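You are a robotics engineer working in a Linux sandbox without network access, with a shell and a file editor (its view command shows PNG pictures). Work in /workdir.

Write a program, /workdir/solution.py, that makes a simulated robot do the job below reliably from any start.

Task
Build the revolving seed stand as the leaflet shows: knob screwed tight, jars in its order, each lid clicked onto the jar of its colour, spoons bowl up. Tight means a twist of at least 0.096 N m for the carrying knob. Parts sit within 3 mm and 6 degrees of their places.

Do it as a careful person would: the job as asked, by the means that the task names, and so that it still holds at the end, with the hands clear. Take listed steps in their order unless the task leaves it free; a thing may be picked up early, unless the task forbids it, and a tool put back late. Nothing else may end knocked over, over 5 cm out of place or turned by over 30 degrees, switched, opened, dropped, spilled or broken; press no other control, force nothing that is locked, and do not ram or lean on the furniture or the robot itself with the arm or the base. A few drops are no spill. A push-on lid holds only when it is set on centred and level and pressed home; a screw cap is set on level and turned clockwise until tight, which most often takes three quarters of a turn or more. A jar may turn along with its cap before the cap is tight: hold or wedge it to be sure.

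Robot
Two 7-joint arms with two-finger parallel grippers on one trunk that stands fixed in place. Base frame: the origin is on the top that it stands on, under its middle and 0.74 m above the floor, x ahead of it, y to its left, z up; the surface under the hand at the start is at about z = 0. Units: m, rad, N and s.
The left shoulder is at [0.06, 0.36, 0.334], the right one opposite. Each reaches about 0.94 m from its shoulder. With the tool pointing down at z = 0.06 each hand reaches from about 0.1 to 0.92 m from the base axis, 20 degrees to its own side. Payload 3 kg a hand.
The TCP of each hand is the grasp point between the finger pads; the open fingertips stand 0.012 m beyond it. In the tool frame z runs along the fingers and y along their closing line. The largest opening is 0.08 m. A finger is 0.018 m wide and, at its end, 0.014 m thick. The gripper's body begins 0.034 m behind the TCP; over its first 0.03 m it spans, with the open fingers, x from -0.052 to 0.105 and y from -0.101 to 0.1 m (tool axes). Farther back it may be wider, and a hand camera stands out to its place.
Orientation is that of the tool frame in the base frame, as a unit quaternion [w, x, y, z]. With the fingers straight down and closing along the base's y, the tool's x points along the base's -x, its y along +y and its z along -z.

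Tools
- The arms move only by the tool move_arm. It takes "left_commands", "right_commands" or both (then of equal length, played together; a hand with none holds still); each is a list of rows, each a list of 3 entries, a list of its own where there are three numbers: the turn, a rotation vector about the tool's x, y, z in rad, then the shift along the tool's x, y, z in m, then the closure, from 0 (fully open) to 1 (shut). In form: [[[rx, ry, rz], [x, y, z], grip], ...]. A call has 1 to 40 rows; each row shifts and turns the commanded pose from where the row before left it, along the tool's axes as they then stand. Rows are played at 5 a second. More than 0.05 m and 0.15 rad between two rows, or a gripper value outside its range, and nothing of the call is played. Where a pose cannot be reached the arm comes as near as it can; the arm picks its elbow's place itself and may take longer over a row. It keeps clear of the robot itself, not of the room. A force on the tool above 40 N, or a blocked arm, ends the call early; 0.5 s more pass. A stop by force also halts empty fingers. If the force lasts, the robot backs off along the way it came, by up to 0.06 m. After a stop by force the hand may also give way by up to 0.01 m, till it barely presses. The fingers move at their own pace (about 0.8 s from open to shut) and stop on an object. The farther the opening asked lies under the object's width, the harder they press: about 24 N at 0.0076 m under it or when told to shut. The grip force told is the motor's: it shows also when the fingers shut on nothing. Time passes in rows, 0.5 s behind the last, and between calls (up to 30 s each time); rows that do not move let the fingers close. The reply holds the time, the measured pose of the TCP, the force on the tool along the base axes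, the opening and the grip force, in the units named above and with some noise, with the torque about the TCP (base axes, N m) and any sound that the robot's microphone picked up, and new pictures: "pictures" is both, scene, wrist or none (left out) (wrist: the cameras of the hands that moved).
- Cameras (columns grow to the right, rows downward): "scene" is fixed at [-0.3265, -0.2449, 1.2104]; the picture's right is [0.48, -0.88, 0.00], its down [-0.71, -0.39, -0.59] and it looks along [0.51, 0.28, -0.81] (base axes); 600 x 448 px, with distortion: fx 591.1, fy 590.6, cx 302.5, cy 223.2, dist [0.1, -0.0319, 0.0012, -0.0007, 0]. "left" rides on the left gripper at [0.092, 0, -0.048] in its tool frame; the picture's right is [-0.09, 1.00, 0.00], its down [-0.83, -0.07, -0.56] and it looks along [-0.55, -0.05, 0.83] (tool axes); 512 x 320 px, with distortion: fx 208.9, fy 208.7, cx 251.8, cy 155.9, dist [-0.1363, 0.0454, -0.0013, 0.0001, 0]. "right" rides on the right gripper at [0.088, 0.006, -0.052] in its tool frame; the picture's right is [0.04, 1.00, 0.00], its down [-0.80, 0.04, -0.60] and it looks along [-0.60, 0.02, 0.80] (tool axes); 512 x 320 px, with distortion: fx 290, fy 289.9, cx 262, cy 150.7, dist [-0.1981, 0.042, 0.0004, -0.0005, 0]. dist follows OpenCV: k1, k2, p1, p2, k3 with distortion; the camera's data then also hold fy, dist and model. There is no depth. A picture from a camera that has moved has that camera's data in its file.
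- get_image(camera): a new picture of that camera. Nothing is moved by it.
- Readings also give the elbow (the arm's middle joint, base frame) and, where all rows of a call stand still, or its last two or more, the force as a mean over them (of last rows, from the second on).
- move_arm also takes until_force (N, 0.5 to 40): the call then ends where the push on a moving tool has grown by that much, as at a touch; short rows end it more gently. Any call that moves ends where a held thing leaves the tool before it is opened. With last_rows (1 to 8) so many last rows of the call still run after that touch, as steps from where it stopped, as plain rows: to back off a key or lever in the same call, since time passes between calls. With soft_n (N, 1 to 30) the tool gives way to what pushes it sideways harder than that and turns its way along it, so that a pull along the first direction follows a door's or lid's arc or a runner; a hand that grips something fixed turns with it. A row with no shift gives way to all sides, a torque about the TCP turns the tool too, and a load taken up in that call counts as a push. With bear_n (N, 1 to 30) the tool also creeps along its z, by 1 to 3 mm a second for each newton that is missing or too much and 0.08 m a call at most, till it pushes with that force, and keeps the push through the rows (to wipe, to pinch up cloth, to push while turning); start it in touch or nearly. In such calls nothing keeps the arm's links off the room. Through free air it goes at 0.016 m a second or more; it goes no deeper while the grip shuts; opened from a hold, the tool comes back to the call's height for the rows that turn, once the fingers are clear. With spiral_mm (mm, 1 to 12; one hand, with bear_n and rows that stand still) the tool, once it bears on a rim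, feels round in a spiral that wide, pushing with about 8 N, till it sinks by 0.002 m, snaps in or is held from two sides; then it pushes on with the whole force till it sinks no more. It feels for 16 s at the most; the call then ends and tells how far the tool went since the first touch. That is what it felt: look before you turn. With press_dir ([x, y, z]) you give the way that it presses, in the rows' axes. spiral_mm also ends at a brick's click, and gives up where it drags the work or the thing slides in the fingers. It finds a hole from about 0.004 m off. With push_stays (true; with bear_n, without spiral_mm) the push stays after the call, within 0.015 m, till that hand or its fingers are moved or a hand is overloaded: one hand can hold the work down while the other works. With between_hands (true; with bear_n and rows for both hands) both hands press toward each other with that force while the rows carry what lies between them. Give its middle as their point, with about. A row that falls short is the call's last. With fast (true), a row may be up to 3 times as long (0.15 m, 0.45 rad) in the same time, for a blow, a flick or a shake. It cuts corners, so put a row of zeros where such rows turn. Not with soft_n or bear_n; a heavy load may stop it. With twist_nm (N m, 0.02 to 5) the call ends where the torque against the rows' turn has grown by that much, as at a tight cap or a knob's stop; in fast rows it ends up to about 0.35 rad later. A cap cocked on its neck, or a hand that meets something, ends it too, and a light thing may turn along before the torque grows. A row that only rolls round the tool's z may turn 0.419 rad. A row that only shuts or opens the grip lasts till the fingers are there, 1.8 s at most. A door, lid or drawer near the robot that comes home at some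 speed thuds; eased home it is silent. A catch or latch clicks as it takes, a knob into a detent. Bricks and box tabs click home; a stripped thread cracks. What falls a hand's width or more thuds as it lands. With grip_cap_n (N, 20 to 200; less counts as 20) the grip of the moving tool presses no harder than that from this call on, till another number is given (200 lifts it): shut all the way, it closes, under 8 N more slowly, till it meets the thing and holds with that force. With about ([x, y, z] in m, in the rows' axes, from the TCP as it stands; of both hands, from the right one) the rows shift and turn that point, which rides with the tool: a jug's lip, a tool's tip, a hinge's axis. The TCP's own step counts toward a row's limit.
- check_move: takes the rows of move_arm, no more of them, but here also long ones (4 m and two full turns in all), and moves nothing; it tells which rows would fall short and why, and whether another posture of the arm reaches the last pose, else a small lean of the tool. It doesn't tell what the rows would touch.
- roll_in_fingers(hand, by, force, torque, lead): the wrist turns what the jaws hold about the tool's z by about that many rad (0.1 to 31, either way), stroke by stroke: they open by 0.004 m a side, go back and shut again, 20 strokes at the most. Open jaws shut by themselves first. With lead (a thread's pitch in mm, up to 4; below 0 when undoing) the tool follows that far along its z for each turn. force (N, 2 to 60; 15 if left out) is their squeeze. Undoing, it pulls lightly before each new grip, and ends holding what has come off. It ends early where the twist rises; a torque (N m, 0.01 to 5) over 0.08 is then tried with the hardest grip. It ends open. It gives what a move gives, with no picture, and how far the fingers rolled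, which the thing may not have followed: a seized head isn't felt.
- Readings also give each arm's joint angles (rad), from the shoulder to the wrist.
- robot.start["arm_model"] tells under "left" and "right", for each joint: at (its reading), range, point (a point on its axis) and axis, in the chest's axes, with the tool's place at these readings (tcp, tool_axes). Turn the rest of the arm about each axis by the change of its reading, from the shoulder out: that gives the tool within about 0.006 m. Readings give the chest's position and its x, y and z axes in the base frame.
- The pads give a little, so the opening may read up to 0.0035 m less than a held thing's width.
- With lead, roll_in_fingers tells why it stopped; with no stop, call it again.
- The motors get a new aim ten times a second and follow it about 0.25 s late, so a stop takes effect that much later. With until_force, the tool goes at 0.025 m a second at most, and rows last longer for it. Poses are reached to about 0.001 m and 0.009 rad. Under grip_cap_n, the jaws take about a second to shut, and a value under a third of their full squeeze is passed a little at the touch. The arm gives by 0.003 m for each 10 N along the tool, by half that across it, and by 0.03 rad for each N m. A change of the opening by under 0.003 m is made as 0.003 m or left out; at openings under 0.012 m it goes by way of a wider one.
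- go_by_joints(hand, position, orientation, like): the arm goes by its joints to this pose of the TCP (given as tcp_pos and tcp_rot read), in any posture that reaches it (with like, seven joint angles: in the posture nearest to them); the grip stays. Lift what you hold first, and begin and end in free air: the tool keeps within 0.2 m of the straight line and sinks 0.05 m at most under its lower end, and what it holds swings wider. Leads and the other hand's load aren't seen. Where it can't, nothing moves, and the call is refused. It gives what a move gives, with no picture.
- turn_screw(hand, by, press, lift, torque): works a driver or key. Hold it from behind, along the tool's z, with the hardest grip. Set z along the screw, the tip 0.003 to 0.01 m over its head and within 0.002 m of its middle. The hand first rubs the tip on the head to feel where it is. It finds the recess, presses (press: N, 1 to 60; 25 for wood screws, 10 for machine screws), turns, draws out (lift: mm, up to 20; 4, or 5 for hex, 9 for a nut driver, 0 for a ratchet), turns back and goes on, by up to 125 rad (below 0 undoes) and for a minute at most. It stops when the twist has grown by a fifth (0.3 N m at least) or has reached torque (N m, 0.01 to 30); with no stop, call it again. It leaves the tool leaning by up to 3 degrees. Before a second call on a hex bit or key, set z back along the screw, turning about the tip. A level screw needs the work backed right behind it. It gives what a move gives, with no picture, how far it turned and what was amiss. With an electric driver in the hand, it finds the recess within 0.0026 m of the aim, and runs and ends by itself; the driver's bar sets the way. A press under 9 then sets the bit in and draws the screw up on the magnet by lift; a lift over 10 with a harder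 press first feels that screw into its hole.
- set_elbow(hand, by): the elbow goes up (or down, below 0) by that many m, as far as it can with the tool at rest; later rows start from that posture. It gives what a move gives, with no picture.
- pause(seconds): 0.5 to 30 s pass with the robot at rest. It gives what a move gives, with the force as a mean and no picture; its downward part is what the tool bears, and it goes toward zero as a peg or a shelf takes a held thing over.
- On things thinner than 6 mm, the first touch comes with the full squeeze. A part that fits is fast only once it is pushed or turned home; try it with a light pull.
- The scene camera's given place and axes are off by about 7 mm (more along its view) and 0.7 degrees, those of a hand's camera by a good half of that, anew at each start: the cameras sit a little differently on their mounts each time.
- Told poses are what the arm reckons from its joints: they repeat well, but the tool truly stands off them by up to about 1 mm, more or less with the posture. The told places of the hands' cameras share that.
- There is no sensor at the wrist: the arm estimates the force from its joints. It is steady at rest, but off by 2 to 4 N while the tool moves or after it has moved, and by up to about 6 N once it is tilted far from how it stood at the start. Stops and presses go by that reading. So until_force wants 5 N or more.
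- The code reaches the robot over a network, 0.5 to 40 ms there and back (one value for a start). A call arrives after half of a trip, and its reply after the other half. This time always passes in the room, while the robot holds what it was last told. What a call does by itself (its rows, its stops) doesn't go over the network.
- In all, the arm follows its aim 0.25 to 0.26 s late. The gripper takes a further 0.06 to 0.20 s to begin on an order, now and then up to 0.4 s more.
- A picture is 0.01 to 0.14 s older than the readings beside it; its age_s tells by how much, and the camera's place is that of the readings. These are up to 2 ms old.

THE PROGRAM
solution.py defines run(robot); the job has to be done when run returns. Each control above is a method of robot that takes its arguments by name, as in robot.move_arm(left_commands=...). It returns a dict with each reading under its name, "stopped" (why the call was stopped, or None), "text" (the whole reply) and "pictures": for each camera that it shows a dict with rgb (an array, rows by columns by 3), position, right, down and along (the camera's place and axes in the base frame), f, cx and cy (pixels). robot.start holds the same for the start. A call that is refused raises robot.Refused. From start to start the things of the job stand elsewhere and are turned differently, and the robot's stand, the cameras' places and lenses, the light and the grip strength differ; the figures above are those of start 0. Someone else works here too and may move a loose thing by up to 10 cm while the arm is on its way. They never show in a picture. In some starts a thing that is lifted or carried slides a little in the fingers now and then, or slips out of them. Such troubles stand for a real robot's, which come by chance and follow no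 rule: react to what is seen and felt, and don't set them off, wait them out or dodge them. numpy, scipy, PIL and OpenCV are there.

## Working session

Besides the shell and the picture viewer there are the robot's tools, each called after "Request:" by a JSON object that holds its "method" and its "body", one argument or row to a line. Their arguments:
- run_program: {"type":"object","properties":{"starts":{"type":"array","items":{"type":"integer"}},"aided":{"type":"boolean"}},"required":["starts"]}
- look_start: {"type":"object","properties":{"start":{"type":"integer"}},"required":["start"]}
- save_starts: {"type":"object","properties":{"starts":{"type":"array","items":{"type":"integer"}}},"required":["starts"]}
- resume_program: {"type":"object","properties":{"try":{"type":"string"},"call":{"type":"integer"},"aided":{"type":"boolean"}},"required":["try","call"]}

Start 0 reads:
clock: 0.0
left_tcp_pos: [0.5056, 0.3405, 0.371]
left_tcp_rot: [0.0, 0.0, 1.0, 0.0]
left_contact_force: [0.0, 0.0, 0.0]
left_ft_torque: [0.0, 0.0, 0.0]
left_gripper_width: 0.0799
left_gripper_force: 0.1
left_joint angles: [0.045, -0.335, -0.002, 2.328, 0.0, 1.148, 0.044]
left_elbow: [0.0342, 0.3609, 0.66]
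right_tcp_pos: [0.5131, -0.176, 0.3641]
right_tcp_rot: [0.0, 0.0, 1.0, 0.0]
right_contact_force: [0.0, 0.0, 0.0]
right_ft_torque: [0.0, 0.0, 0.0]
right_gripper_width: 0.0799
right_gripper_force: 0.0
right_joint angles: [0.276, -0.199, 0.103, 2.21, 0.023, 1.131, 0.367]
right_elbow: [0.0749, -0.3471, 0.66]
chest position: [-0.0, -0.0, 0.334]
chest axes: [[1.0, 0.0, 0.0], [0.0, 1.0, 0.0], [0.0, 0.0, 1.0]]
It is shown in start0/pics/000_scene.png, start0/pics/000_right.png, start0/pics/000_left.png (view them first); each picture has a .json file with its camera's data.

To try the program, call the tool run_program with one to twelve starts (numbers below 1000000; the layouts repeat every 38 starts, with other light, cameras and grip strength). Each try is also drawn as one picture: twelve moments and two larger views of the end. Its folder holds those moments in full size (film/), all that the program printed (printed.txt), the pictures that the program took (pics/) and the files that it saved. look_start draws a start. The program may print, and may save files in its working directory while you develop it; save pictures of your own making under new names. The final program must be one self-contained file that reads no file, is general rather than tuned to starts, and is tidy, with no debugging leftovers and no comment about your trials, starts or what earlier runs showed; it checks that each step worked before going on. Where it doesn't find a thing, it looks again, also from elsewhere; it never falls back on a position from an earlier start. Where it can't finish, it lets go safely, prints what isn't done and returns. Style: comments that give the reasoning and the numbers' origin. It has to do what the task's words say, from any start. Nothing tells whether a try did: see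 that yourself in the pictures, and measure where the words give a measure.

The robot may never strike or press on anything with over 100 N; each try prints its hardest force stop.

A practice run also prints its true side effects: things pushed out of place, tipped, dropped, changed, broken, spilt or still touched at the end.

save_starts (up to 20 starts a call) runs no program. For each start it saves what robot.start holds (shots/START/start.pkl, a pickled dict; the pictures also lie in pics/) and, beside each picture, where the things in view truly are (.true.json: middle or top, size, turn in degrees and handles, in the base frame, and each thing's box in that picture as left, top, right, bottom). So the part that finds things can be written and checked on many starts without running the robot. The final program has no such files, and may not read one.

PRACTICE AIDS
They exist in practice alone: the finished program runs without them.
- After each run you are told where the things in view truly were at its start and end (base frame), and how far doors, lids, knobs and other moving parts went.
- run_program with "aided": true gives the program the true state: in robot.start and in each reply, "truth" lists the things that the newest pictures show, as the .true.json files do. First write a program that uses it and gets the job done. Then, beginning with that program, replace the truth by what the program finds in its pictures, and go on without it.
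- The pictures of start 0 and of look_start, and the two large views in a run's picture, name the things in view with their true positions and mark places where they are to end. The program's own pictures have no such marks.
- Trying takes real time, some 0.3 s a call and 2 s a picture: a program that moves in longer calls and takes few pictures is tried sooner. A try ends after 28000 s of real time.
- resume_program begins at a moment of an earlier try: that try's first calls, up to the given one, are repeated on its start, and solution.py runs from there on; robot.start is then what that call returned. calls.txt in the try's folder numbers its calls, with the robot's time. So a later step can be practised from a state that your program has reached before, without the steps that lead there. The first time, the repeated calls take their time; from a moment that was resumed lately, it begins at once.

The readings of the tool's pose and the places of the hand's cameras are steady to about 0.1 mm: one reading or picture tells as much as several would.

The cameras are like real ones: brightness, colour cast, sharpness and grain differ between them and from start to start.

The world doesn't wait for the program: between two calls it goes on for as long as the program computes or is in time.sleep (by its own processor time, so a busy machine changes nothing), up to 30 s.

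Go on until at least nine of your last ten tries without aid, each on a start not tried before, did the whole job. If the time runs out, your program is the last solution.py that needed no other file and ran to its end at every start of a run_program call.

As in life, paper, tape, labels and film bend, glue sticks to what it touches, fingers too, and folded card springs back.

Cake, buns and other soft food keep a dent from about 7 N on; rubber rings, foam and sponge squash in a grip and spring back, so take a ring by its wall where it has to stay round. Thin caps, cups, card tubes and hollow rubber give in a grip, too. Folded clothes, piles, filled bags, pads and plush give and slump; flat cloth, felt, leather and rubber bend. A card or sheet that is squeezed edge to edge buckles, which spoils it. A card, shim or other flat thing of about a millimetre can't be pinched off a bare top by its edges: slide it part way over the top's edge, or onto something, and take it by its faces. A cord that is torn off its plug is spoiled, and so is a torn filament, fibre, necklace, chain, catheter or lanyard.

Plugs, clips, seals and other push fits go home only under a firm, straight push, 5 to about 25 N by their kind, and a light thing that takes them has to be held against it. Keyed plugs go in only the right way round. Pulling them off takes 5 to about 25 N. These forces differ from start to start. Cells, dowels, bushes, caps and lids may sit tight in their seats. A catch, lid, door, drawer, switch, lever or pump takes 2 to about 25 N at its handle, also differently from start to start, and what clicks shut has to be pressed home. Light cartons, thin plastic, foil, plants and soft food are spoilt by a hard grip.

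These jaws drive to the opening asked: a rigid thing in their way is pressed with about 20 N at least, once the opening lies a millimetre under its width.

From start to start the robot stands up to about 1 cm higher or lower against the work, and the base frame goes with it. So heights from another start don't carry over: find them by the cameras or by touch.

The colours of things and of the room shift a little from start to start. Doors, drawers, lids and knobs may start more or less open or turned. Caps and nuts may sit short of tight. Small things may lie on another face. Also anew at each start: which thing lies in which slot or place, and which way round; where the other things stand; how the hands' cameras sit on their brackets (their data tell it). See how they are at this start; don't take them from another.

```bash
cd /workdir; ls -laR . | head -50; cat start0/pics/*.json; nproc; free -g; python3 -c "import cv2, scipy, numpy; print(cv2.__version__, scipy.__version__, numpy.__version__)"; pip list 2>/dev/null
```

```text
.:
total 16
drwxr-xr-x  4 agent agent 4096 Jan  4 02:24 .
drwxr-xr-x 22 root  root  4096 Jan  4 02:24 ..
drwxr-xr-x  2 agent agent 4096 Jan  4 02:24 pics
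drwxr-xr-x  3 agent agent 4096 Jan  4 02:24 start0

./pics:
total 8
drwxr-xr-x 2 agent agent 4096 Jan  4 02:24 .
drwxr-xr-x 4 agent agent 4096 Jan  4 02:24 ..

./start0:
total 12
drwxr-xr-x 3 agent agent 4096 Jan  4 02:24 .
drwxr-xr-x 4 agent agent 4096 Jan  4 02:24 ..
drwxr-xr-x 2 agent agent 4096 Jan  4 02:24 pics

./start0/pics:
total 816
drwxr-xr-x 2 agent agent   4096 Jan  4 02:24 .
drwxr-xr-x 3 agent agent   4096 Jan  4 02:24 ..
-rw-r--r-- 1 agent agent    278 Jan  1  1970 000_left.json
-rw-r--r-- 1 agent agent 245277 Jan  1  1970 000_left.png
-rw-r--r-- 1 agent agent    278 Jan  1  1970 000_right.json
-rw-r--r-- 1 agent agent 212737 Jan  1  1970 000_right.png
-rw-r--r-- 1 agent agent    274 Jan  1  1970 000_scene.json
-rw-r--r-- 1 agent agent 352814 Jan  1  1970 000_scene.png
{"position": [0.4145, 0.3401, 0.4181], "right": [0.0845, 0.9964, -0.0047], "down": [0.8295, -0.0677, 0.5544], "along": [0.552, -0.0507, -0.8322], "f": 208.9, "cx": 251.8, "cy": 155.9, "fy": 208.7, "dist": [-0.1363, 0.0454, -0.0013, 0.0001, 0], "model": "radial", "age_s": 0.038}{"position": [0.4261, -0.1699, 0.4168], "right": [-0.0424, 0.9991, -0.0043], "down": [0.7969, 0.0363, 0.6031], "along": [0.6027, 0.0221, -0.7976], "f": 290.0, "cx": 262.0, "cy": 150.7, "fy": 289.9, "dist": [-0.1981, 0.042, 0.0004, -0.0005, 0], "model": "radial", "age_s": 0.024}{"position": [-0.3265, -0.2449, 1.2104], "right": [0.4775, -0.8787, 0.0], "down": [-0.7122, -0.387, -0.5857], "along": [0.5146, 0.2796, -0.8105], "f": 591.1, "cx": 302.5, "cy": 223.2, "fy": 590.6, "dist": [0.1, -0.0319, 0.0012, -0.0007, 0], "model": "radial", "age_s": 0.07}2
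               total        used        free      shared  buff/cache   available
Mem:               3           0           3           0           0           3
Swap:              0           0           0
4.12.0 1.16.1 2.3.5
```

View /workdir/start0/pics/000_scene.png

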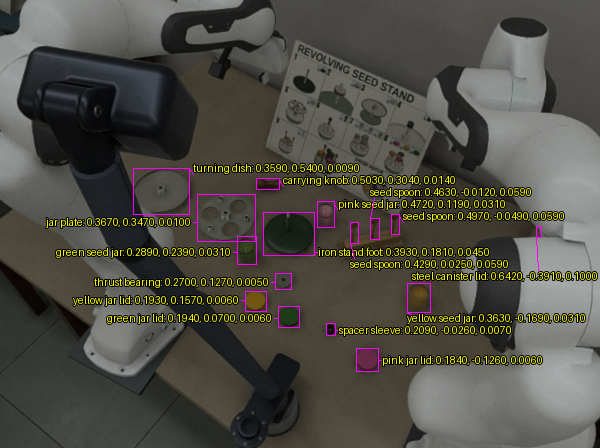

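View /workdir/start0/pics/000_right.png

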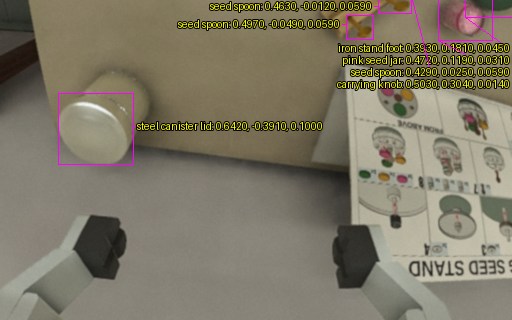

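View /workdir/start0/pics/000_left.png

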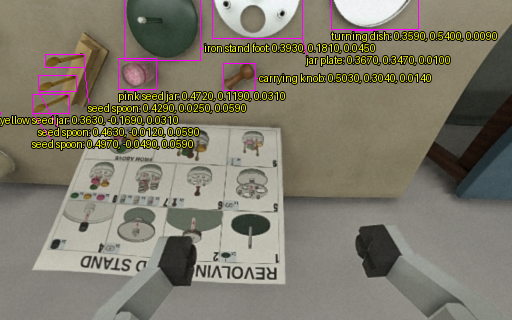

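Request:
{"method": "save_starts", "body": {
  "starts": [0,1,2,3,4,5,6,7,8,9,10,11,12,13,14,15,16,17,18,19]
}}

```text
shots/0: start.pkl, pics/000_scene.true.json, pics/000_right.true.json, pics/000_left.true.json
shots/1: start.pkl, pics/000_scene.true.json, pics/000_right.true.json, pics/000_left.true.json
shots/2: start.pkl, pics/000_scene.true.json, pics/000_right.true.json, pics/000_left.true.json
shots/3: start.pkl, pics/000_scene.true.json, pics/000_right.true.json, pics/000_left.true.json
shots/4: start.pkl, pics/000_scene.true.json, pics/000_right.true.json, pics/000_left.true.json
shots/5: start.pkl, pics/000_scene.true.json, pics/000_right.true.json, pics/000_left.true.json
shots/6: start.pkl, pics/000_scene.true.json, pics/000_right.true.json, pics/000_left.true.json
shots/7: start.pkl, pics/000_scene.true.json, pics/000_right.true.json, pics/000_left.true.json
shots/8: start.pkl, pics/000_scene.true.json, pics/000_right.true.json, pics/000_left.true.json
shots/9: start.pkl, pics/000_scene.true.json, pics/000_right.true.json, pics/000_left.true.json
shots/10: start.pkl, pics/000_scene.true.json, pics/000_right.true.json, pics/000_left.true.json
shots/11: start.pkl, pics/000_scene.true.json, pics/000_right.true.json, pics/000_left.true.json
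shots/12: start.pkl, pics/000_scene.true.json, pics/000_right.true.json, pics/000_left.true.json
shots/13: start.pkl, pics/000_scene.true.json, pics/000_right.true.json, pics/000_left.true.json
shots/14: start.pkl, pics/000_scene.true.json, pics/000_right.true.json, pics/000_left.true.json
shots/15: start.pkl, pics/000_scene.true.json, pics/000_right.true.json, pics/000_left.true.json
shots/16: start.pkl, pics/000_scene.true.json, pics/000_right.true.json, pics/000_left.true.json
shots/17: start.pkl, pics/000_scene.true.json, pics/000_right.true.json, pics/000_left.true.json
shots/18: start.pkl, pics/000_scene.true.json, pics/000_right.true.json, pics/000_left.true.json
shots/19: start.pkl, pics/000_scene.true.json, pics/000_right.true.json, pics/000_left.true.json
```

```bash
cd /workdir; ls -R shots/0; cat shots/0/pics/*scene.true.json
```

```text
shots/0:
pics
start.pkl

shots/0/pics:
000_left.json
000_left.png
000_left.true.json
000_right.json
000_right.png
000_right.true.json
000_scene.json
000_scene.png
000_scene.true.json
{"time_s": 0.0, "things": [{"name": "iron stand foot", "centre": [0.393, 0.181, 0.045], "size": [0.124, 0.124, 0.091], "yaw": -107.0, "tilt": 0, "foot_top_z": [0.0, 0.091], "box": [263, 212, 314, 255]}, {"name": "thrust bearing", "centre": [0.27, 0.127, 0.005], "size": [0.038, 0.036, 0.01], "yaw": -165.0, "tilt": 0, "foot_top_z": [0.0, 0.01], "box": [275, 273, 291, 289]}, {"name": "turning dish", "centre": [0.359, 0.54, 0.009], "size": [0.146, 0.146, 0.018], "yaw": -106.0, "tilt": 0, "foot_top_z": [0.0, 0.018], "box": [133, 168, 189, 214]}, {"name": "spacer sleeve", "centre": [0.209, -0.026, 0.007], "size": [0.02, 0.02, 0.015], "yaw": 53.0, "tilt": 0, "foot_top_z": [0.0, 0.015], "box": [326, 323, 335, 335]}, {"name": "jar plate", "centre": [0.367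, 0.347, 0.01], "size": [0.142, 0.144, 0.02], "yaw": 16.0, "tilt": 0, "foot_top_z": [0.0, 0.02], "box": [197, 194, 255, 241]}, {"name": "green seed jar", "centre": [0.289, 0.239, 0.031], "size": [0.042, 0.042, 0.062], "yaw": -92.0, "tilt": 0, "foot_top_z": [0.0, 0.062], "box": [237, 236, 256, 264]}, {"name": "yellow seed jar", "centre": [0.363, -0.169, 0.031], "size": [0.042, 0.042, 0.062], "yaw": -23.0, "tilt": 0, "foot_top_z": [0.0, 0.062], "box": [407, 283, 430, 312]}, {"name": "pink seed jar", "centre": [0.472, 0.119, 0.031], "size": [0.042, 0.042, 0.062], "yaw": 154.0, "tilt": 0, "foot_top_z": [0.0, 0.062], "box": [317, 201, 334, 227]}, {"name": "seed spoon", "centre": [0.429, 0.025, 0.059], "size": [0.018, 0.007, 0.102], "yaw": -47.0, "tilt": 2, "foot_top_z": [0.008, 0.11], "box": [350, 222, 358, 243]}, {"name": "seed spoon", "centre": [0.463, -0.012, 0.059], "size": [0.018, 0.007, 0.102], "yaw": -47.0, "tilt": 2, "foot_top_z": [0.008, 0.11], "box": [370, 218, 379, 239]}, {"name": "seed spoon", "centre": [0.497, -0.049, 0.059], "size": [0.018, 0.007, 0.102], "yaw": -47.0, "tilt": 2, "foot_top_z": [0.008, 0.11], "box": [391, 214, 399, 234]}, {"name": "carrying knob", "centre": [0.503, 0.304, 0.014], "size": [0.03, 0.03, 0.058], "yaw": -61.0, "tilt": 86, "foot_top_z": [-0.003, 0.031], "box": [256, 178, 279, 189]}, {"name": "green jar lid", "centre": [0.194, 0.07, 0.006], "size": [0.047, 0.047, 0.012], "yaw": 35.0, "tilt": 0, "foot_top_z": [0.0, 0.012], "box": [278, 306, 299, 327]}, {"name": "yellow jar lid", "centre": [0.193, 0.157, 0.006], "size": [0.047, 0.047, 0.012], "yaw": -147.0, "tilt": 0, "foot_top_z": [0.0, 0.012], "box": [245, 291, 266, 311]}, {"name": "pink jar lid", "centre": [0.184, -0.126, 0.006], "size": [0.047, 0.047, 0.012], "yaw": 170.0, "tilt": 0,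 "foot_top_z": [0.0, 0.012], "box": [356, 348, 378, 371]}, {"name": "steel canister lid", "centre": [0.642, -0.391, 0.1], "size": [0.104, 0.106, 0.024], "yaw": 166.0, "tilt": 0, "foot_top_z": [0.088, 0.112], "box": [536, 226, 541, 237]}]}
```

Request:
{"method": "save_starts", "body": {
  "starts": [20,21,22,23,24,25,26,27,28,29,30,31,32,33,34,35,36,37,38,39]
}}

```text
shots/20: start.pkl, pics/000_scene.true.json, pics/000_right.true.json, pics/000_left.true.json
shots/21: start.pkl, pics/000_scene.true.json, pics/000_right.true.json, pics/000_left.true.json
shots/22: start.pkl, pics/000_scene.true.json, pics/000_right.true.json, pics/000_left.true.json
shots/23: start.pkl, pics/000_scene.true.json, pics/000_right.true.json, pics/000_left.true.json
shots/24: start.pkl, pics/000_scene.true.json, pics/000_right.true.json, pics/000_left.true.json
shots/25: start.pkl, pics/000_scene.true.json, pics/000_right.true.json, pics/000_left.true.json
shots/26: start.pkl, pics/000_scene.true.json, pics/000_right.true.json, pics/000_left.true.json
shots/27: start.pkl, pics/000_scene.true.json, pics/000_right.true.json, pics/000_left.true.json
shots/28: start.pkl, pics/000_scene.true.json, pics/000_right.true.json, pics/000_left.true.json
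shots/29: start.pkl, pics/000_scene.true.json, pics/000_right.true.json, pics/000_left.true.json
shots/30: start.pkl, pics/000_scene.true.json, pics/000_right.true.json, pics/000_left.true.json
shots/31: start.pkl, pics/000_scene.true.json, pics/000_right.true.json, pics/000_left.true.json
shots/32: start.pkl, pics/000_scene.true.json, pics/000_right.true.json, pics/000_left.true.json
shots/33: start.pkl, pics/000_scene.true.json, pics/000_right.true.json, pics/000_left.true.json
shots/34: start.pkl, pics/000_scene.true.json, pics/000_right.true.json, pics/000_left.true.json
shots/35: start.pkl, pics/000_scene.true.json, pics/000_right.true.json, pics/000_left.true.json
shots/36: start.pkl, pics/000_scene.true.json, pics/000_right.true.json, pics/000_left.true.json
shots/37: start.pkl, pics/000_scene.true.json, pics/000_right.true.json, pics/000_left.true.json
shots/38: start.pkl, pics/000_scene.true.json, pics/000_right.true.json, pics/000_left.true.json
shots/39: start.pkl, pics/000_scene.true.json, pics/000_right.true.json, pics/000_left.true.json
```

```bash
cd /workdir; mkdir -p v; cat > v/mont.py <<'E'
import cv2, numpy as np, sys
def mont(ims, cols, scale=1):
    h=max(i.shape[0] for i in ims); w=max(i.shape[1] for i in ims)
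    rows=(len(ims)+cols-1)//cols
    o=np.zeros((rows*h,cols*w,3),np.uint8)
    for k,i in enumerate(ims):
        if i.ndim==2: i=np.dstack([i]*3)
        o[k//cols*h:k//cols*h+i.shape[0],k%cols*w:k%cols*w+i.shape[1]]=i
    if scale!=1: o=cv2.resize(o,None,fx=scale,fy=scale,interpolation=cv2.INTER_CUBIC if scale>1 else cv2.INTER_AREA)
    return o
if __name__=='__main__':
    cv2.imwrite(sys.argv[1],mont([cv2.imread(f) for f in sys.argv[4:]],int(sys.argv[2]),float(sys.argv[3])))
E
python3 v/mont.py v/a.png 3 1 shots/{0,1,2,3,4,5,6,7,8}/pics/000_scene.png
python3 - <<'E'
import pickle
s=pickle.load(open('shots/0/start.pkl','rb'))
for k,v in s.items():
    if k!='pictures': print(k,repr(v))
for k,v in s['pictures'].items(): print(k,{a:(b if a!='rgb' else b.shape) for a,b in v.items()})
import cv2
i=cv2.imread('shots/0/pics/000_scene.png')[30:260,250:450]
cv2.imwrite('v/b.png',cv2.convertScaleAbs(cv2.resize(i,None,fx=6,fy=6,interpolation=cv2.INTER_CUBIC),alpha=1.8))
E
```

```text
stopped None
text 'clock: 0.0\nleft_tcp_pos: [0.5056, 0.3405, 0.371]\nleft_tcp_rot: [0.0, 0.0, 1.0, 0.0]\nleft_contact_force: [0.0, 0.0, 0.0]\nleft_ft_torque: [0.0, 0.0, 0.0]\nleft_gripper_width: 0.0799\nleft_gripper_force: 0.1\nleft_joint angles: [0.045, -0.335, -0.002, 2.328, 0.0, 1.148, 0.044]\nleft_elbow: [0.0342, 0.3609, 0.66]\nright_tcp_pos: [0.5131, -0.176, 0.3641]\nright_tcp_rot: [0.0, 0.0, 1.0, 0.0]\nright_contact_force: [0.0, 0.0, 0.0]\nright_ft_torque: [0.0, 0.0, 0.0]\nright_gripper_width: 0.0799\nright_gripper_force: 0.0\nright_joint angles: [0.276, -0.199, 0.103, 2.21, 0.023, 1.131, 0.367]\nright_elbow: [0.0749, -0.3471, 0.66]\nchest position: [-0.0, -0.0, 0.334]\nchest axes: [[1.0, 0.0, 0.0], [0.0, 1.0, 0.0], [0.0, 0.0, 1.0]]'
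clock 0.0
left_tcp_pos [0.5056, 0.3405, 0.371]
left_tcp_rot [0.0, 0.0, 1.0, 0.0]
left_contact_force [0.0, 0.0, 0.0]
left_ft_torque [0.0, 0.0, 0.0]
left_gripper_width 0.0799
left_gripper_force 0.1
left_joint angles [0.045, -0.335, -0.002, 2.328, 0.0, 1.148, 0.044]
left_elbow [0.0342, 0.3609, 0.66]
right_tcp_pos [0.5131, -0.176, 0.3641]
right_tcp_rot [0.0, 0.0, 1.0, 0.0]
right_contact_force [0.0, 0.0, 0.0]
right_ft_torque [0.0, 0.0, 0.0]
right_gripper_width 0.0799
right_gripper_force 0.0
right_joint angles [0.276, -0.199, 0.103, 2.21, 0.023, 1.131, 0.367]
right_elbow [0.0749, -0.3471, 0.66]
chest position [-0.0, -0.0, 0.334]
chest axes [[1.0, 0.0, 0.0], [0.0, 1.0, 0.0], [0.0, 0.0, 1.0]]
arm_model {'left': {'at': [0.0459, -0.33545, -0.00227, 2.32775, -0.00087, 1.14912, 0.04381], 'range': [[-2.86234, 2.86234], [-1.72788, 1.72788], [-2.86234, 2.86234], [0.10472, 3.03687], [-2.86234, 2.86234], [-0.57596, 3.12414], [-3.64774, 2.07694]], 'point': [[0.06, 0.36, 0.0], [0.06, 0.36, 0.0], [-0.0439, 0.3648, 0.2984], [0.0339, 0.3614, 0.3256], [0.4177, 0.3445, 0.2438], [0.4177, 0.3445, 0.2438], [0.5056, 0.3407, 0.1368]], 'axis': [[0.0, 0.0, -1.0], [0.0459, 0.9989, 0.0], [0.3289, -0.0151, -0.9442], [0.0437, 0.999, -0.0008], [-0.9116, 0.0402, 0.409], [0.0441, 0.999, 0.0], [-0.0002, 0.0001, 1.0]], 'slides': [False, False, False, False, False, False, False], 'tcp': [0.5056, 0.3406, 0.0368], 'tool_axes': [[-1.0, 0.0002, -0.0002], [0.0002, 1.0, -0.0001], [0.0002, -0.0001, -1.0]]}, 'right': {'at': [0.27663, -0.19949, 0.10315, 2.20941, 0.02321, 1.1308, 0.36739], 'range': [[-2.86234, 2.86234], [-1.72788, 1.72788], [-2.86234, 2.86234], [0.10472, 3.03687], [-2.86234, 2.86234], [-0.57596, 3.12414], [-3.64774, 2.07694]], 'point': [[0.06, -0.36, 0.0], [0.06, -0.36, 0.0], [-0.0002, -0.3771, 0.3098],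 [0.0748, -0.347, 0.326], [0.4311, -0.2076, 0.2371], [0.4311, -0.2076, 0.2371], [0.5132, -0.1759, 0.1301]], 'axis': [[0.0, 0.0, 1.0], [-0.273, 0.962, 0.0], [-0.1906, -0.0541, 0.9802], [-0.3687, 0.9293, -0.0204], [0.8441, 0.3256, -0.426], [-0.3596, 0.9331, 0.0005], [-0.0002, 0.0005, -1.0]], 'slides': [False, False, False, False, False, False, False], 'tcp': [0.5132, -0.1758, 0.0301], 'tool_axes': [[-1.0, -0.0006, 0.0002], [-0.0006, 1.0, 0.0005], [-0.0002, 0.0005, -1.0]]}}
scene {'position': array([-0.3265, -0.2449,  1.2104]), 'right': array([ 0.4775, -0.8787,  0.    ]), 'down': array([-0.7122, -0.387 , -0.5857]), 'along': array([ 0.5146,  0.2796, -0.8105]), 'f': 591.1, 'cx': 302.5, 'cy': 223.2, 'fy': 590.6, 'dist': array([ 0.1   , -0.0319,  0.0012, -0.0007,  0.    ]), 'model': 'radial', 'age_s': 0.07, 'rgb': (448, 600, 3)}
right {'position': array([ 0.4261, -0.1699,  0.4168]), 'right': array([-0.0424,  0.9991, -0.0043]), 'down': array([0.7969, 0.0363, 0.6031]), 'along': array([ 0.6027,  0.0221, -0.7976]), 'f': 290.0, 'cx': 262.0, 'cy': 150.7, 'fy': 289.9, 'dist': array([-0.1981,  0.042 ,  0.0004, -0.0005,  0.    ]), 'model': 'radial', 'age_s': 0.024, 'rgb': (320, 512, 3)}
left {'position': array([0.4145, 0.3401, 0.4181]), 'right': array([ 0.0845,  0.9964, -0.0047]), 'down': array([ 0.8295, -0.0677,  0.5544]), 'along': array([ 0.552 , -0.0507, -0.8322]), 'f': 208.9, 'cx': 251.8, 'cy': 155.9, 'fy': 208.7, 'dist': array([-1.363e-01,  4.540e-02, -1.300e-03,  1.000e-04,  0.000e+00]), 'model': 'radial', 'age_s': 0.038, 'rgb': (320, 512, 3)}
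```

View /workdir/v/a.png

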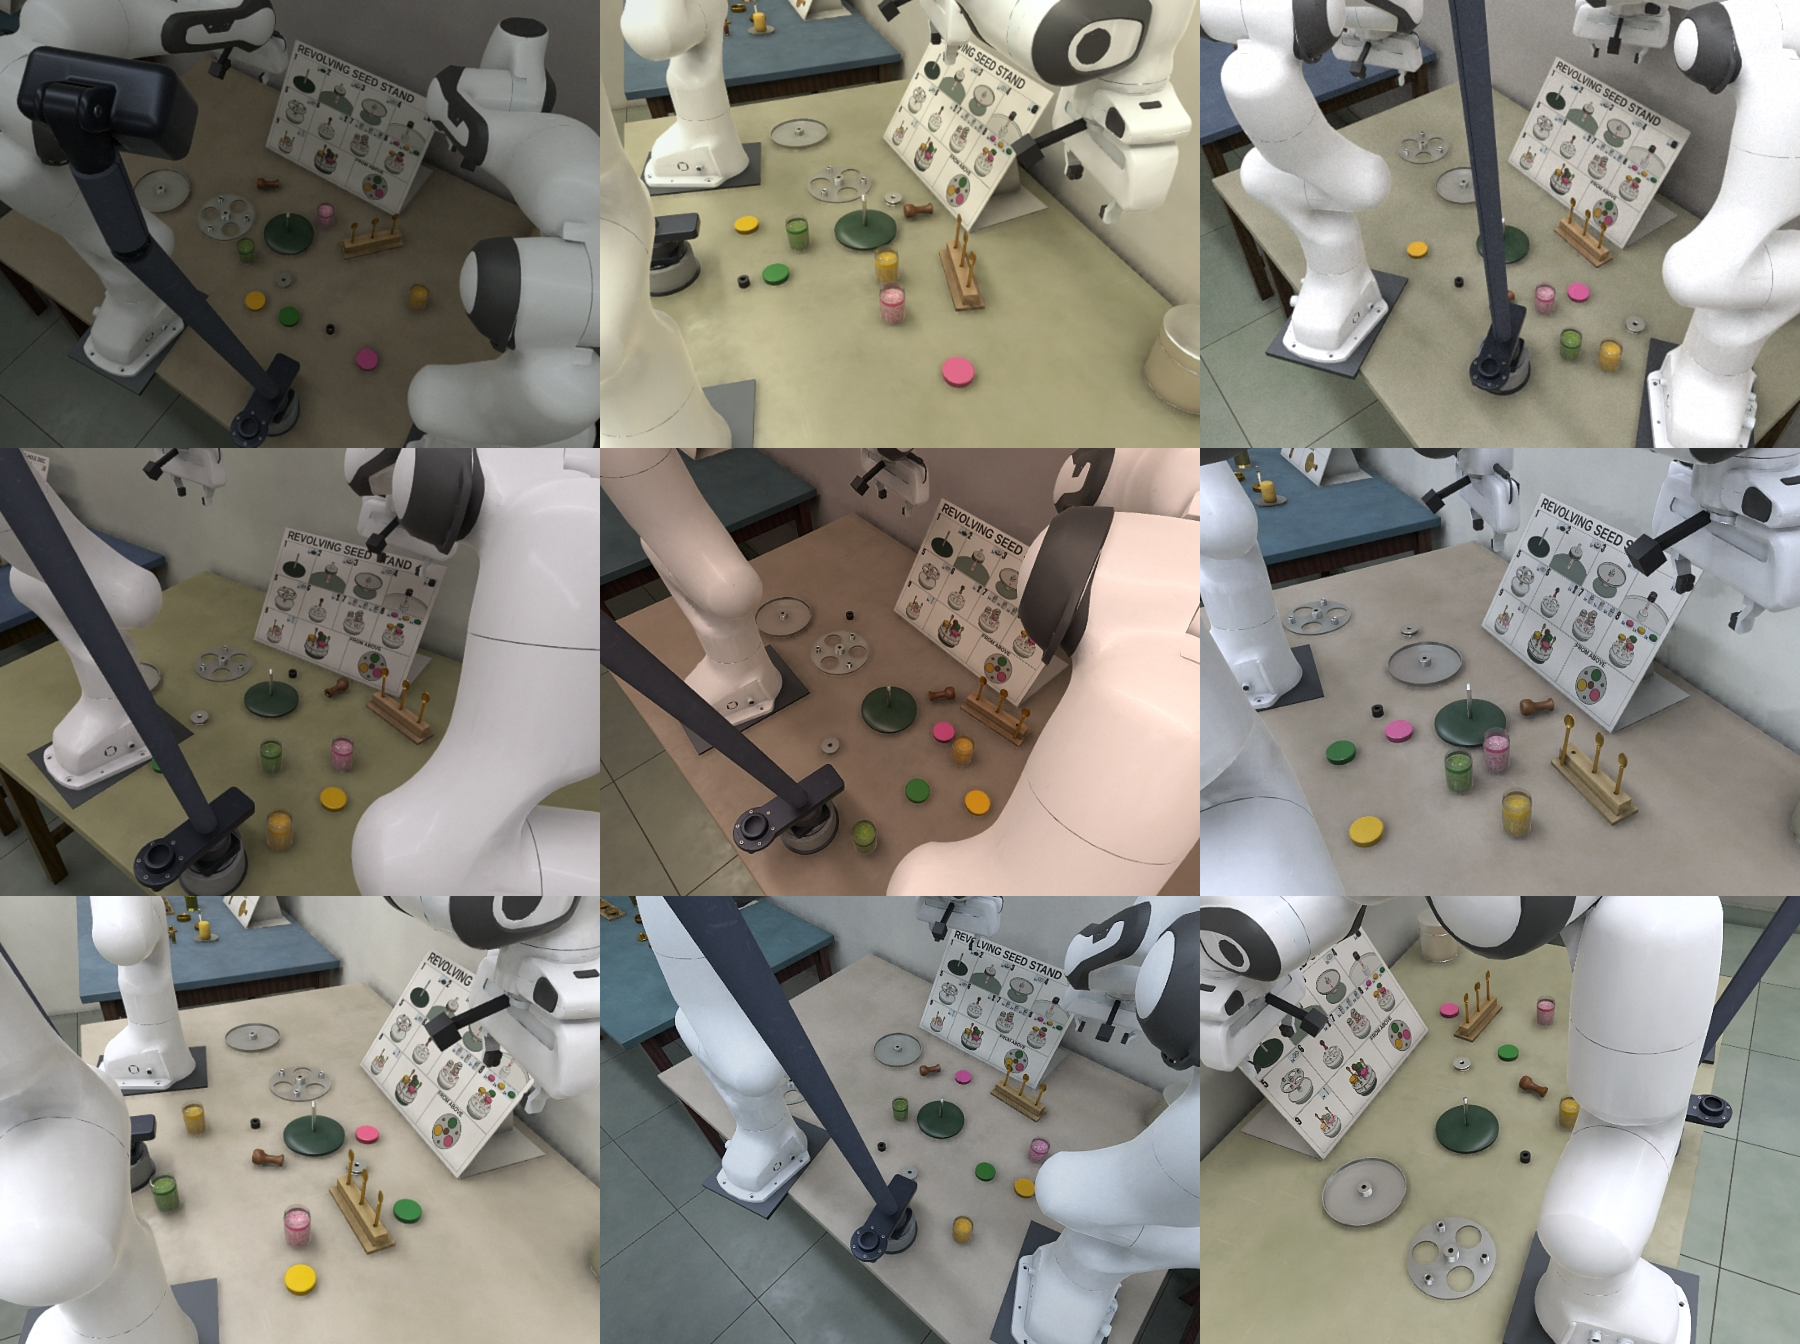

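View /workdir/v/b.png

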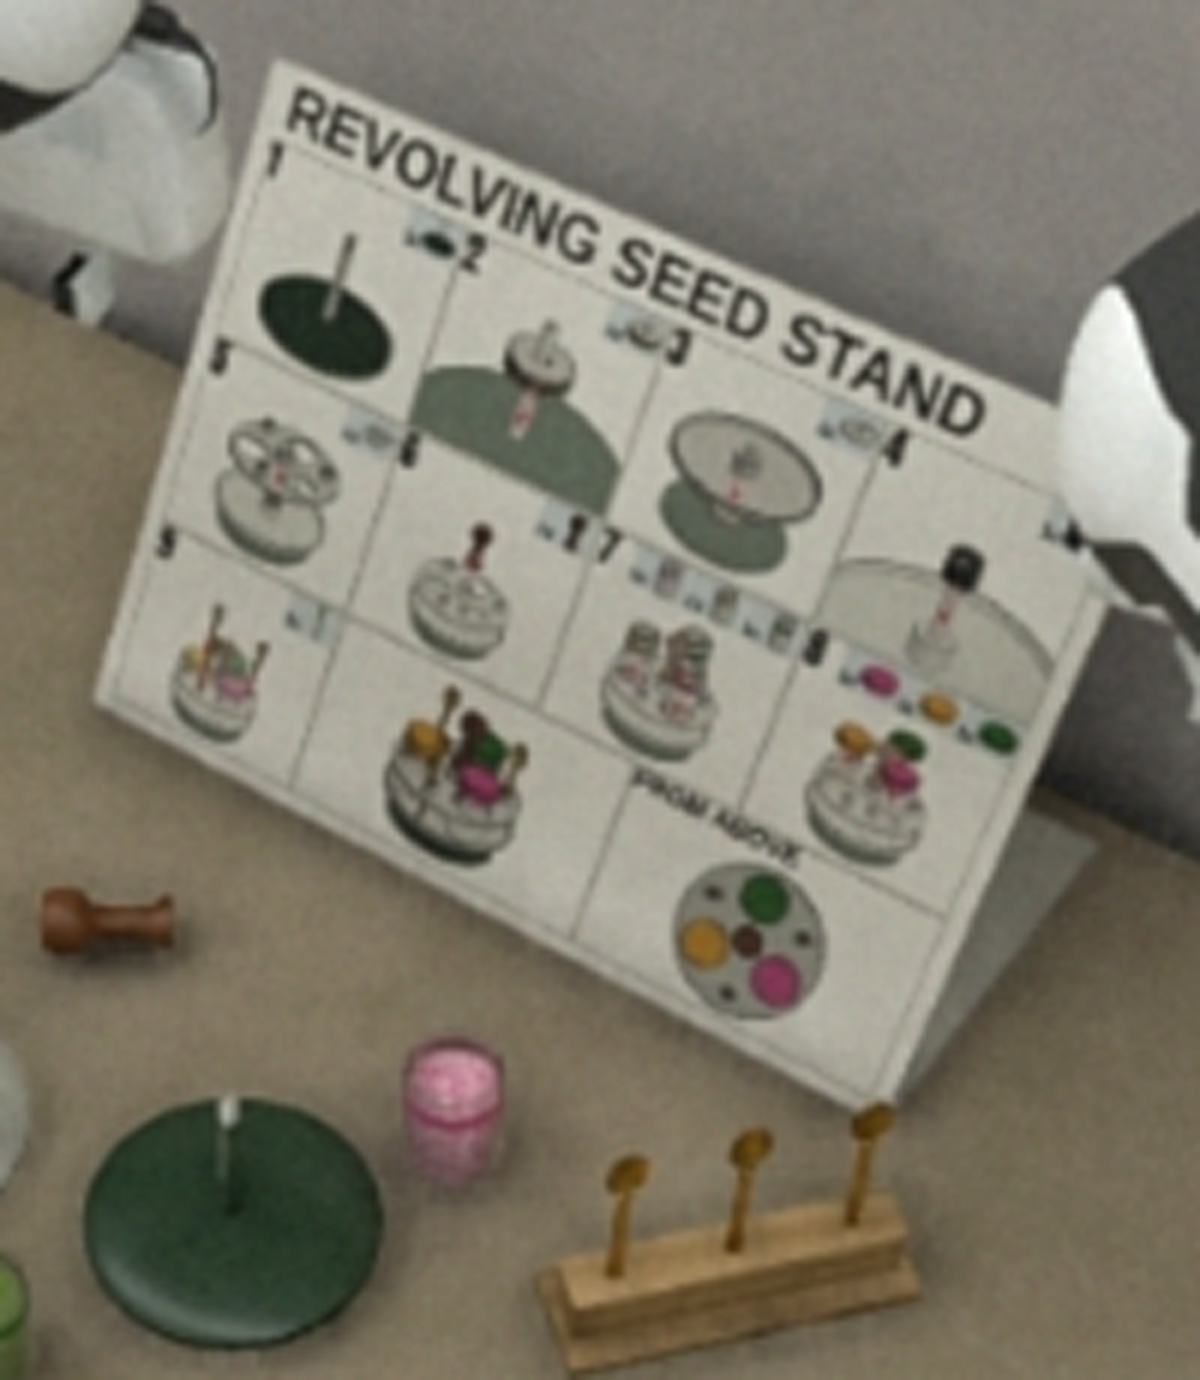

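```bash
cd /workdir; cat > v/truth.py <<'E'
import json,glob,pickle,numpy as np
def truth(s):
    out={}
    for f in glob.glob(f'/workdir/shots/{s}/pics/*.true.json'):
        for t in json.load(open(f))['things']:
            out[(t['name'],tuple(t.get('centre',t.get('top'))))]=t
    return list(out.values())
E
python3 - <<'E'
import sys; sys.path.insert(0,'v')
from truth import *
from collections import defaultdict
d=defaultdict(list)
for s in range(40):
    for t in truth(s): d[t['name']].append((s,t))
np.set_printoptions(precision=3,suppress=True)
for n,l in d.items():
    c=np.array([t['centre'] for s,t in l]); sz=np.array([t['size'] for s,t in l]); ti=np.array([t['tilt'] for s,t in l]); ft=np.array([t['foot_top_z'] for s,t in l])
    print(n,len(l),'c',c.min(0),c.max(0),'size',sz.min(0),sz.max(0),'tilt',sorted(set(ti.tolist())),'ft',ft.min(0),ft.max(0), set(k for s,t in l for k in t)-{'name','centre','size','yaw','tilt','foot_top_z','box'})
for s in range(40):
    st=pickle.load(open(f'shots/{s}/start.pkl','rb'))
    p=st['pictures']
    print(s,st['left_tcp_pos'],st['right_tcp_pos'],p['scene']['position'],p['scene']['f'],[ (p[h]['f'],p[h]['rgb'].shape[:2],p[h]['position']-st[h+'_tcp_pos'],p[h]['along']) for h in ('left','right')][0], p['right']['f'])
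E
```

```text
iron stand foot 40 c [ 0.121 -0.172  0.036] [0.486 0.223 0.046] size [0.124 0.124 0.091] [0.124 0.124 0.091] tilt [0] ft [-0.01   0.081] [0.    0.091] set()
thrust bearing 39 c [ 0.067 -0.391 -0.005] [0.607 0.424 0.005] size [0.038 0.036 0.01 ] [0.038 0.036 0.01 ] tilt [0] ft [-0.01  0.  ] [0.   0.01] set()
turning dish 40 c [ 0.114  0.144 -0.001] [0.538 0.669 0.009] size [0.146 0.146 0.018] [0.146 0.146 0.018] tilt [0] ft [-0.01   0.008] [0.    0.018] set()
spacer sleeve 37 c [ 0.103 -0.363 -0.002] [0.508 0.414 0.008] size [0.02  0.02  0.015] [0.02  0.02  0.015] tilt [0] ft [-0.01   0.005] [0.    0.015] set()
jar plate 40 c [0.19  0.067 0.   ] [0.624 0.578 0.01 ] size [0.142 0.144 0.02 ] [0.142 0.144 0.02 ] tilt [0] ft [-0.01  0.01] [0.   0.02] set()
green seed jar 39 c [ 0.061 -0.397  0.021] [0.615 0.239 0.031] size [0.042 0.042 0.062] [0.042 0.042 0.062] tilt [0] ft [-0.01   0.052] [0.    0.062] set()
yellow seed jar 38 c [-0.001 -0.318  0.021] [0.546 0.185 0.031] size [0.042 0.042 0.062] [0.042 0.042 0.062] tilt [0] ft [-0.01   0.052] [0.    0.062] set()
pink seed jar 37 c [ 0.088 -0.463  0.021] [0.489 0.185 0.031] size [0.042 0.042 0.062] [0.042 0.042 0.062] tilt [0] ft [-0.01   0.052] [0.    0.062] set()
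seed spoon 120 c [ 0.217 -0.377  0.049] [0.524 0.068 0.059] size [0.018 0.007 0.102] [0.018 0.007 0.102] tilt [0, 2, 3, 4, 5] ft [-0.002  0.101] [0.008 0.11 ] set()
carrying knob 39 c [ 0.112 -0.22   0.004] [0.565 0.478 0.014] size [0.03  0.03  0.058] [0.03  0.03  0.058] tilt [86] ft [-0.013  0.021] [-0.003  0.031] set()
green jar lid 38 c [ 0.067 -0.336 -0.004] [0.487 0.467 0.006] size [0.047 0.047 0.012] [0.047 0.047 0.012] tilt [0] ft [-0.01   0.002] [0.    0.012] set()
yellow jar lid 36 c [-0.047 -0.434 -0.004] [0.552 0.464 0.006] size [0.047 0.047 0.012] [0.047 0.047 0.012] tilt [0] ft [-0.01   0.002] [0.    0.012] set()
pink jar lid 39 c [ 0.039 -0.447 -0.004] [0.6   0.354 0.006] size [0.047 0.047 0.012] [0.047 0.047 0.012] tilt [0] ft [-0.01   0.002] [0.    0.012] set()
steel canister lid 19 c [ 0.506 -0.554  0.091] [ 0.779 -0.322  0.1  ] size [0.104 0.106 0.024] [0.104 0.106 0.024] tilt [0] ft [0.079 0.103] [0.088 0.112] set()
leaflet 27 c [ 0.554 -0.101  0.123] [0.69  0.244 0.132] size [0.42  0.193 0.265] [0.42  0.193 0.265] tilt [0] ft [-0.009  0.256] [0.    0.265] set()
spoon block 6 c [ 0.438 -0.181  0.006] [ 0.505 -0.018  0.015] size [0.15  0.05  0.032] [0.15  0.05  0.032] tilt [0] ft [-0.01   0.022] [-0.001  0.031] set()
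steel canister 5 c [ 0.525 -0.534  0.044] [ 0.779 -0.366  0.052] size [0.1   0.1   0.106] [0.1   0.1   0.106] tilt [0] ft [-0.009  0.097] [-0.001  0.105] set()
0 [0.5056, 0.3405, 0.371] [0.5131, -0.176, 0.3641] [-0.327 -0.245  1.21 ] 591.1 (208.9, (320, 512), array([-0.091, -0.   ,  0.047]), array([ 0.552, -0.051, -0.832])) 290.0
1 [0.5201, 0.1068, 0.3378] [0.6128, -0.2791, 0.2883] [ 0.272 -0.787  0.677] 538.8 (244.4, (320, 512), array([-0.085, -0.003,  0.048]), array([ 0.498, -0.05 , -0.866])) 234.7
2 [0.4675, 0.4318, 0.2987] [0.64, -0.0704, 0.3447] [-0.639 -0.172  1.001] 615.1 (279.1, (320, 512), array([-0.092,  0.005,  0.051]), array([ 0.592, -0.047, -0.804])) 261.4
3 [0.4152, 0.5328, 0.3757] [0.5734, 0.0835, 0.3042] [-0.247 -0.401  0.714] 484.9 (296.8, (320, 512), array([-0.09 ,  0.   ,  0.045]), array([ 0.524, -0.037, -0.851])) 262.0
4 [0.5252, 0.4187, 0.2661] [0.6513, -0.0559, 0.2745] [-0.075 -0.344  0.807] 446.8 (256.4, (320, 512), array([-0.088, -0.003,  0.049]), array([ 0.609, -0.051, -0.792])) 226.5
5 [0.4782, 0.2489, 0.2718] [0.5483, -0.2302, 0.3698] [ 0.128 -0.655  0.67 ] 597.0 (235.9, (320, 512), array([-0.09 , -0.003,  0.051]), array([ 0.489,  0.057, -0.87 ])) 279.1
6 [0.6152, 0.2494, 0.3692] [0.5279, -0.2921, 0.3289] [ 0.212 -0.719  0.643] 499.9 (298.3, (320, 512), array([-0.09 ,  0.003,  0.046]), array([ 0.631,  0.034, -0.775])) 208.2
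7 [0.5966, 0.1406, 0.331] [0.5009, -0.2508, 0.2669] [-0.307 -0.212  0.856] 413.1 (246.9, (320, 512), array([-0.084,  0.006,  0.048]), array([ 0.582,  0.049, -0.812])) 282.2
8 [0.587, 0.2356, 0.2675] [0.6944, -0.36, 0.2677] [0.067 0.742 0.792] 548.3 (243.6, (320, 512), array([-0.094, -0.006,  0.051]), array([ 0.547, -0.024, -0.836])) 277.3
9 [0.4849, -0.0142, 0.2808] [0.3387, -0.4819, 0.3659] [-0.054 -0.043  1.098] 576.5 (232.5, (320, 512), array([-0.092,  0.005,  0.048]), array([ 0.57 ,  0.045, -0.82 ])) 257.9
10 [0.5755, 0.2533, 0.314] [0.5886, -0.2415, 0.2776] [0.115 0.798 0.799] 448.2 (240.4, (320, 512), array([-0.087, -0.005,  0.046]), array([ 0.542,  0.064, -0.838])) 228.9
11 [0.6113, 0.2999, 0.3136] [0.5452, -0.2376, 0.3378] [-0.179 -0.423  0.816] 502.6 (245.4, (320, 512), array([-0.091, -0.002,  0.05 ]), array([ 0.62 , -0.037, -0.783])) 226.4
12 [0.5572, 0.3332, 0.2863] [0.5402, -0.205, 0.2693] [-0.14  -0.212  0.944] 378.9 (279.2, (320, 512), array([-0.087, -0.005,  0.049]), array([ 0.591, -0.035, -0.806])) 271.9
13 [0.5608, -0.0357, 0.3216] [0.4417, -0.5212, 0.2972] [-0.231  0.278  0.964] 537.3 (224.6, (320, 512), array([-0.083, -0.002,  0.046]), array([ 0.524,  0.022, -0.852])) 219.8
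14 [0.5086, 0.4446, 0.3343] [0.6303, 0.0467, 0.3151] [-0.01   0.903  0.692] 436.6 (276.6, (320, 512), array([-0.091, -0.005,  0.048]), array([ 0.499, -0.037, -0.866])) 295.4
15 [0.5537, 0.0876, 0.3316] [0.5564, -0.3444, 0.3022] [0.246 0.858 0.809] 520.3 (306.0, (320, 512), array([-0.082, -0.006,  0.046]), array([ 0.63 ,  0.011, -0.776])) 292.5
16 [0.579, 0.2854, 0.3176] [0.6081, -0.1214, 0.3681] [ 0.039 -0.086  1.028] 534.8 (279.5, (320, 512), array([-0.088,  0.003,  0.047]), array([ 0.598,  0.043, -0.8  ])) 233.0
17 [0.5517, 0.3213, 0.3649] [0.6178, -0.1643, 0.3609] [0.089 0.009 1.066] 538.3 (265.8, (320, 512), array([-0.082,  0.002,  0.047]), array([ 0.523, -0.058, -0.85 ])) 271.8
18 [0.538, -0.0428, 0.3389] [0.3434, -0.4583, 0.3366] [-0.186  0.365  0.821] 519.4 (236.2, (320, 512), array([-0.089,  0.006,  0.048]), array([ 0.567,  0.031, -0.823])) 221.3
19 [0.4787, 0.2486, 0.3417] [0.5305, -0.0905, 0.3623] [0.16  0.887 0.859] 470.4 (232.2, (320, 512), array([-0.086, -0.004,  0.049]), array([ 0.613,  0.043, -0.789])) 260.7
20 [0.5504, 0.1325, 0.3202] [0.5112, -0.2951, 0.3613] [-0.073 -1.02   0.88 ] 603.0 (245.8, (320, 512), array([-0.087, -0.002,  0.051]), array([ 0.539, -0.041, -0.841])) 286.7
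21 [0.5555, 0.2984, 0.2734] [0.6133, -0.3102, 0.2797] [0.086 0.001 1.207] 376.5 (216.7, (320, 512), array([-0.089, -0.005,  0.046]), array([ 0.573, -0.025, -0.819])) 266.8
22 [0.5098, 0.3012, 0.3053] [0.5116, -0.145, 0.3201] [0.008 0.052 1.185] 485.2 (244.3, (320, 512), array([-0.086,  0.004,  0.046]), array([ 0.595,  0.002, -0.804])) 243.9
23 [0.5762, 0.2799, 0.3426] [0.6591, -0.2135, 0.3441] [-0.416 -0.185  0.744] 532.9 (292.6, (320, 512), array([-0.087, -0.001,  0.051]), array([ 0.608,  0.032, -0.793])) 237.5
24 [0.522, 0.4113, 0.3754] [0.6397, -0.1347, 0.3215] [0.417 0.984 0.662] 482.3 (259.3, (320, 512), array([-0.091, -0.002,  0.049]), array([ 0.5  ,  0.003, -0.866])) 226.5
25 [0.5982, 0.1199, 0.3311] [0.4808, -0.2861, 0.3133] [0.245 0.932 0.717] 437.4 (251.7, (320, 512), array([-0.085,  0.   ,  0.048]), array([ 0.58 , -0.043, -0.814])) 239.8
26 [0.6689, 0.193, 0.329] [0.5135, -0.2422, 0.3498] [ 0.053 -0.297  0.97 ] 494.2 (256.7, (320, 512), array([-0.088,  0.003,  0.046]), array([ 0.529,  0.041, -0.847])) 209.8
27 [0.615, 0.2762, 0.3515] [0.6535, -0.2324, 0.3452] [-0.823 -0.781  1.3  ] 597.0 (251.1, (320, 512), array([-0.086,  0.003,  0.049]), array([ 0.514,  0.047, -0.856])) 210.8
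28 [0.4917, 0.4958, 0.3178] [0.6376, -0.0405, 0.3545] [-0.334 -0.344  0.66 ] 442.4 (223.9, (320, 512), array([-0.087,  0.005,  0.051]), array([ 0.631, -0.011, -0.776])) 261.2
29 [0.5722, 0.1794, 0.3405] [0.5341, -0.2928, 0.3407] [-0.095 -0.014  1.104] 516.3 (232.4, (320, 512), array([-0.084, -0.005,  0.046]), array([ 0.519, -0.029, -0.854])) 270.1
30 [0.5779, 0.3847, 0.3287] [0.493, -0.1775, 0.3039] [-0.077 -0.072  1.096] 584.2 (250.3, (320, 512), array([-0.084,  0.004,  0.047]), array([ 0.497,  0.06 , -0.866])) 241.6
31 [0.525, 0.0133, 0.355] [0.5053, -0.4299, 0.2842] [ 0.064 -0.805  0.742] 467.9 (235.9, (320, 512), array([-0.088, -0.005,  0.047]), array([ 0.623,  0.009, -0.782])) 239.0
32 [0.5342, 0.1837, 0.3238] [0.4314, -0.2218, 0.3651] [-0.13  -0.25   0.893] 419.4 (281.9, (320, 512), array([-0.088,  0.003,  0.05 ]), array([ 0.627,  0.041, -0.778])) 298.2
33 [0.5281, 0.2112, 0.3117] [0.5505, -0.274, 0.3458] [-0.015  1.002  0.418] 501.9 (221.5, (320, 512), array([-0.084,  0.001,  0.048]), array([ 0.587, -0.053, -0.808])) 260.0
34 [0.5565, 0.1406, 0.2707] [0.4637, -0.2967, 0.3578] [0.145 0.81  0.806] 505.5 (242.8, (320, 512), array([-0.088, -0.004,  0.05 ]), array([ 0.573, -0.015, -0.819])) 221.0
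35 [0.5266, 0.0413, 0.3582] [0.4582, -0.413, 0.3373] [-0.019 -0.     1.133] 548.0 (287.0, (320, 512), array([-0.089, -0.003,  0.047]), array([ 0.54 , -0.036, -0.841])) 222.5
36 [0.5052, 0.3188, 0.3069] [0.5944, -0.1148, 0.2883] [-0.172 -0.344  0.859] 552.2 (213.2, (320, 512), array([-0.087, -0.004,  0.048]), array([ 0.525, -0.066, -0.849])) 223.1
37 [0.5978, 0.3006, 0.2826] [0.5711, -0.2281, 0.3437] [-0.245 -0.306  0.872] 578.3 (219.4, (320, 512), array([-0.09 , -0.   ,  0.051]), array([ 0.535, -0.016, -0.845])) 241.4
38 [0.5027, 0.334, 0.3065] [0.5077, -0.1649, 0.331] [-0.238 -0.239  0.766] 536.5 (279.2, (320, 512), array([-0.081,  0.005,  0.046]), array([ 0.555,  0.053, -0.83 ])) 279.4
39 [0.537, 0.1472, 0.3045] [0.4722, -0.2094, 0.31] [-0.077  0.073  1.14 ] 603.0 (215.1, (320, 512), array([-0.084, -0.007,  0.05 ]), array([ 0.623, -0.063, -0.78 ])) 260.3
```

```bash
cd /workdir; python3 - <<'E'
import sys; sys.path.insert(0,'v')
from truth import *
from mont import mont
import cv2
ims=[]
col={'green':(0,160,0),'yellow':(0,200,230),'pink':(180,80,255),'iron':(40,70,20),'thrust':(150,150,150),'turning':(200,200,200),'jar':(220,160,120),'spacer':(0,0,0),'seed':(0,120,180),'carrying':(30,60,130)}
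S=330
def P(x,y): return (int((0.7-y)*S),int((0.8-x)*S))
for s in range(40):
    im=np.full((int(0.85*S),int(1.2*S),3),255,np.uint8)
    for t in truth(s):
        c=t['centre']; k=col.get(t['name'].split()[0],(255,0,0))
        if 'knob' in t['name']:
            a=np.radians(t['yaw']); cv2.circle(im,P(*c[:2]),9,k,-1)
        else: cv2.circle(im,P(*c[:2]),int(t['size'][0]/2*S),k,2 if 'lid' in t['name'] else -1)
    for y in (0.36,-0.36,0): cv2.circle(im,P(0.06 if y else 0,y),25 if y else 12,(0,0,0),1)
    cv2.putText(im,str(s),(5,20),0,0.7,(0,0,0),2); cv2.rectangle(im,(0,0),(im.shape[1]-1,im.shape[0]-1),(0,0,0))
    ims.append(im)
cv2.imwrite('v/a.png',mont(ims,5))
E
```

```text
(no output)
```

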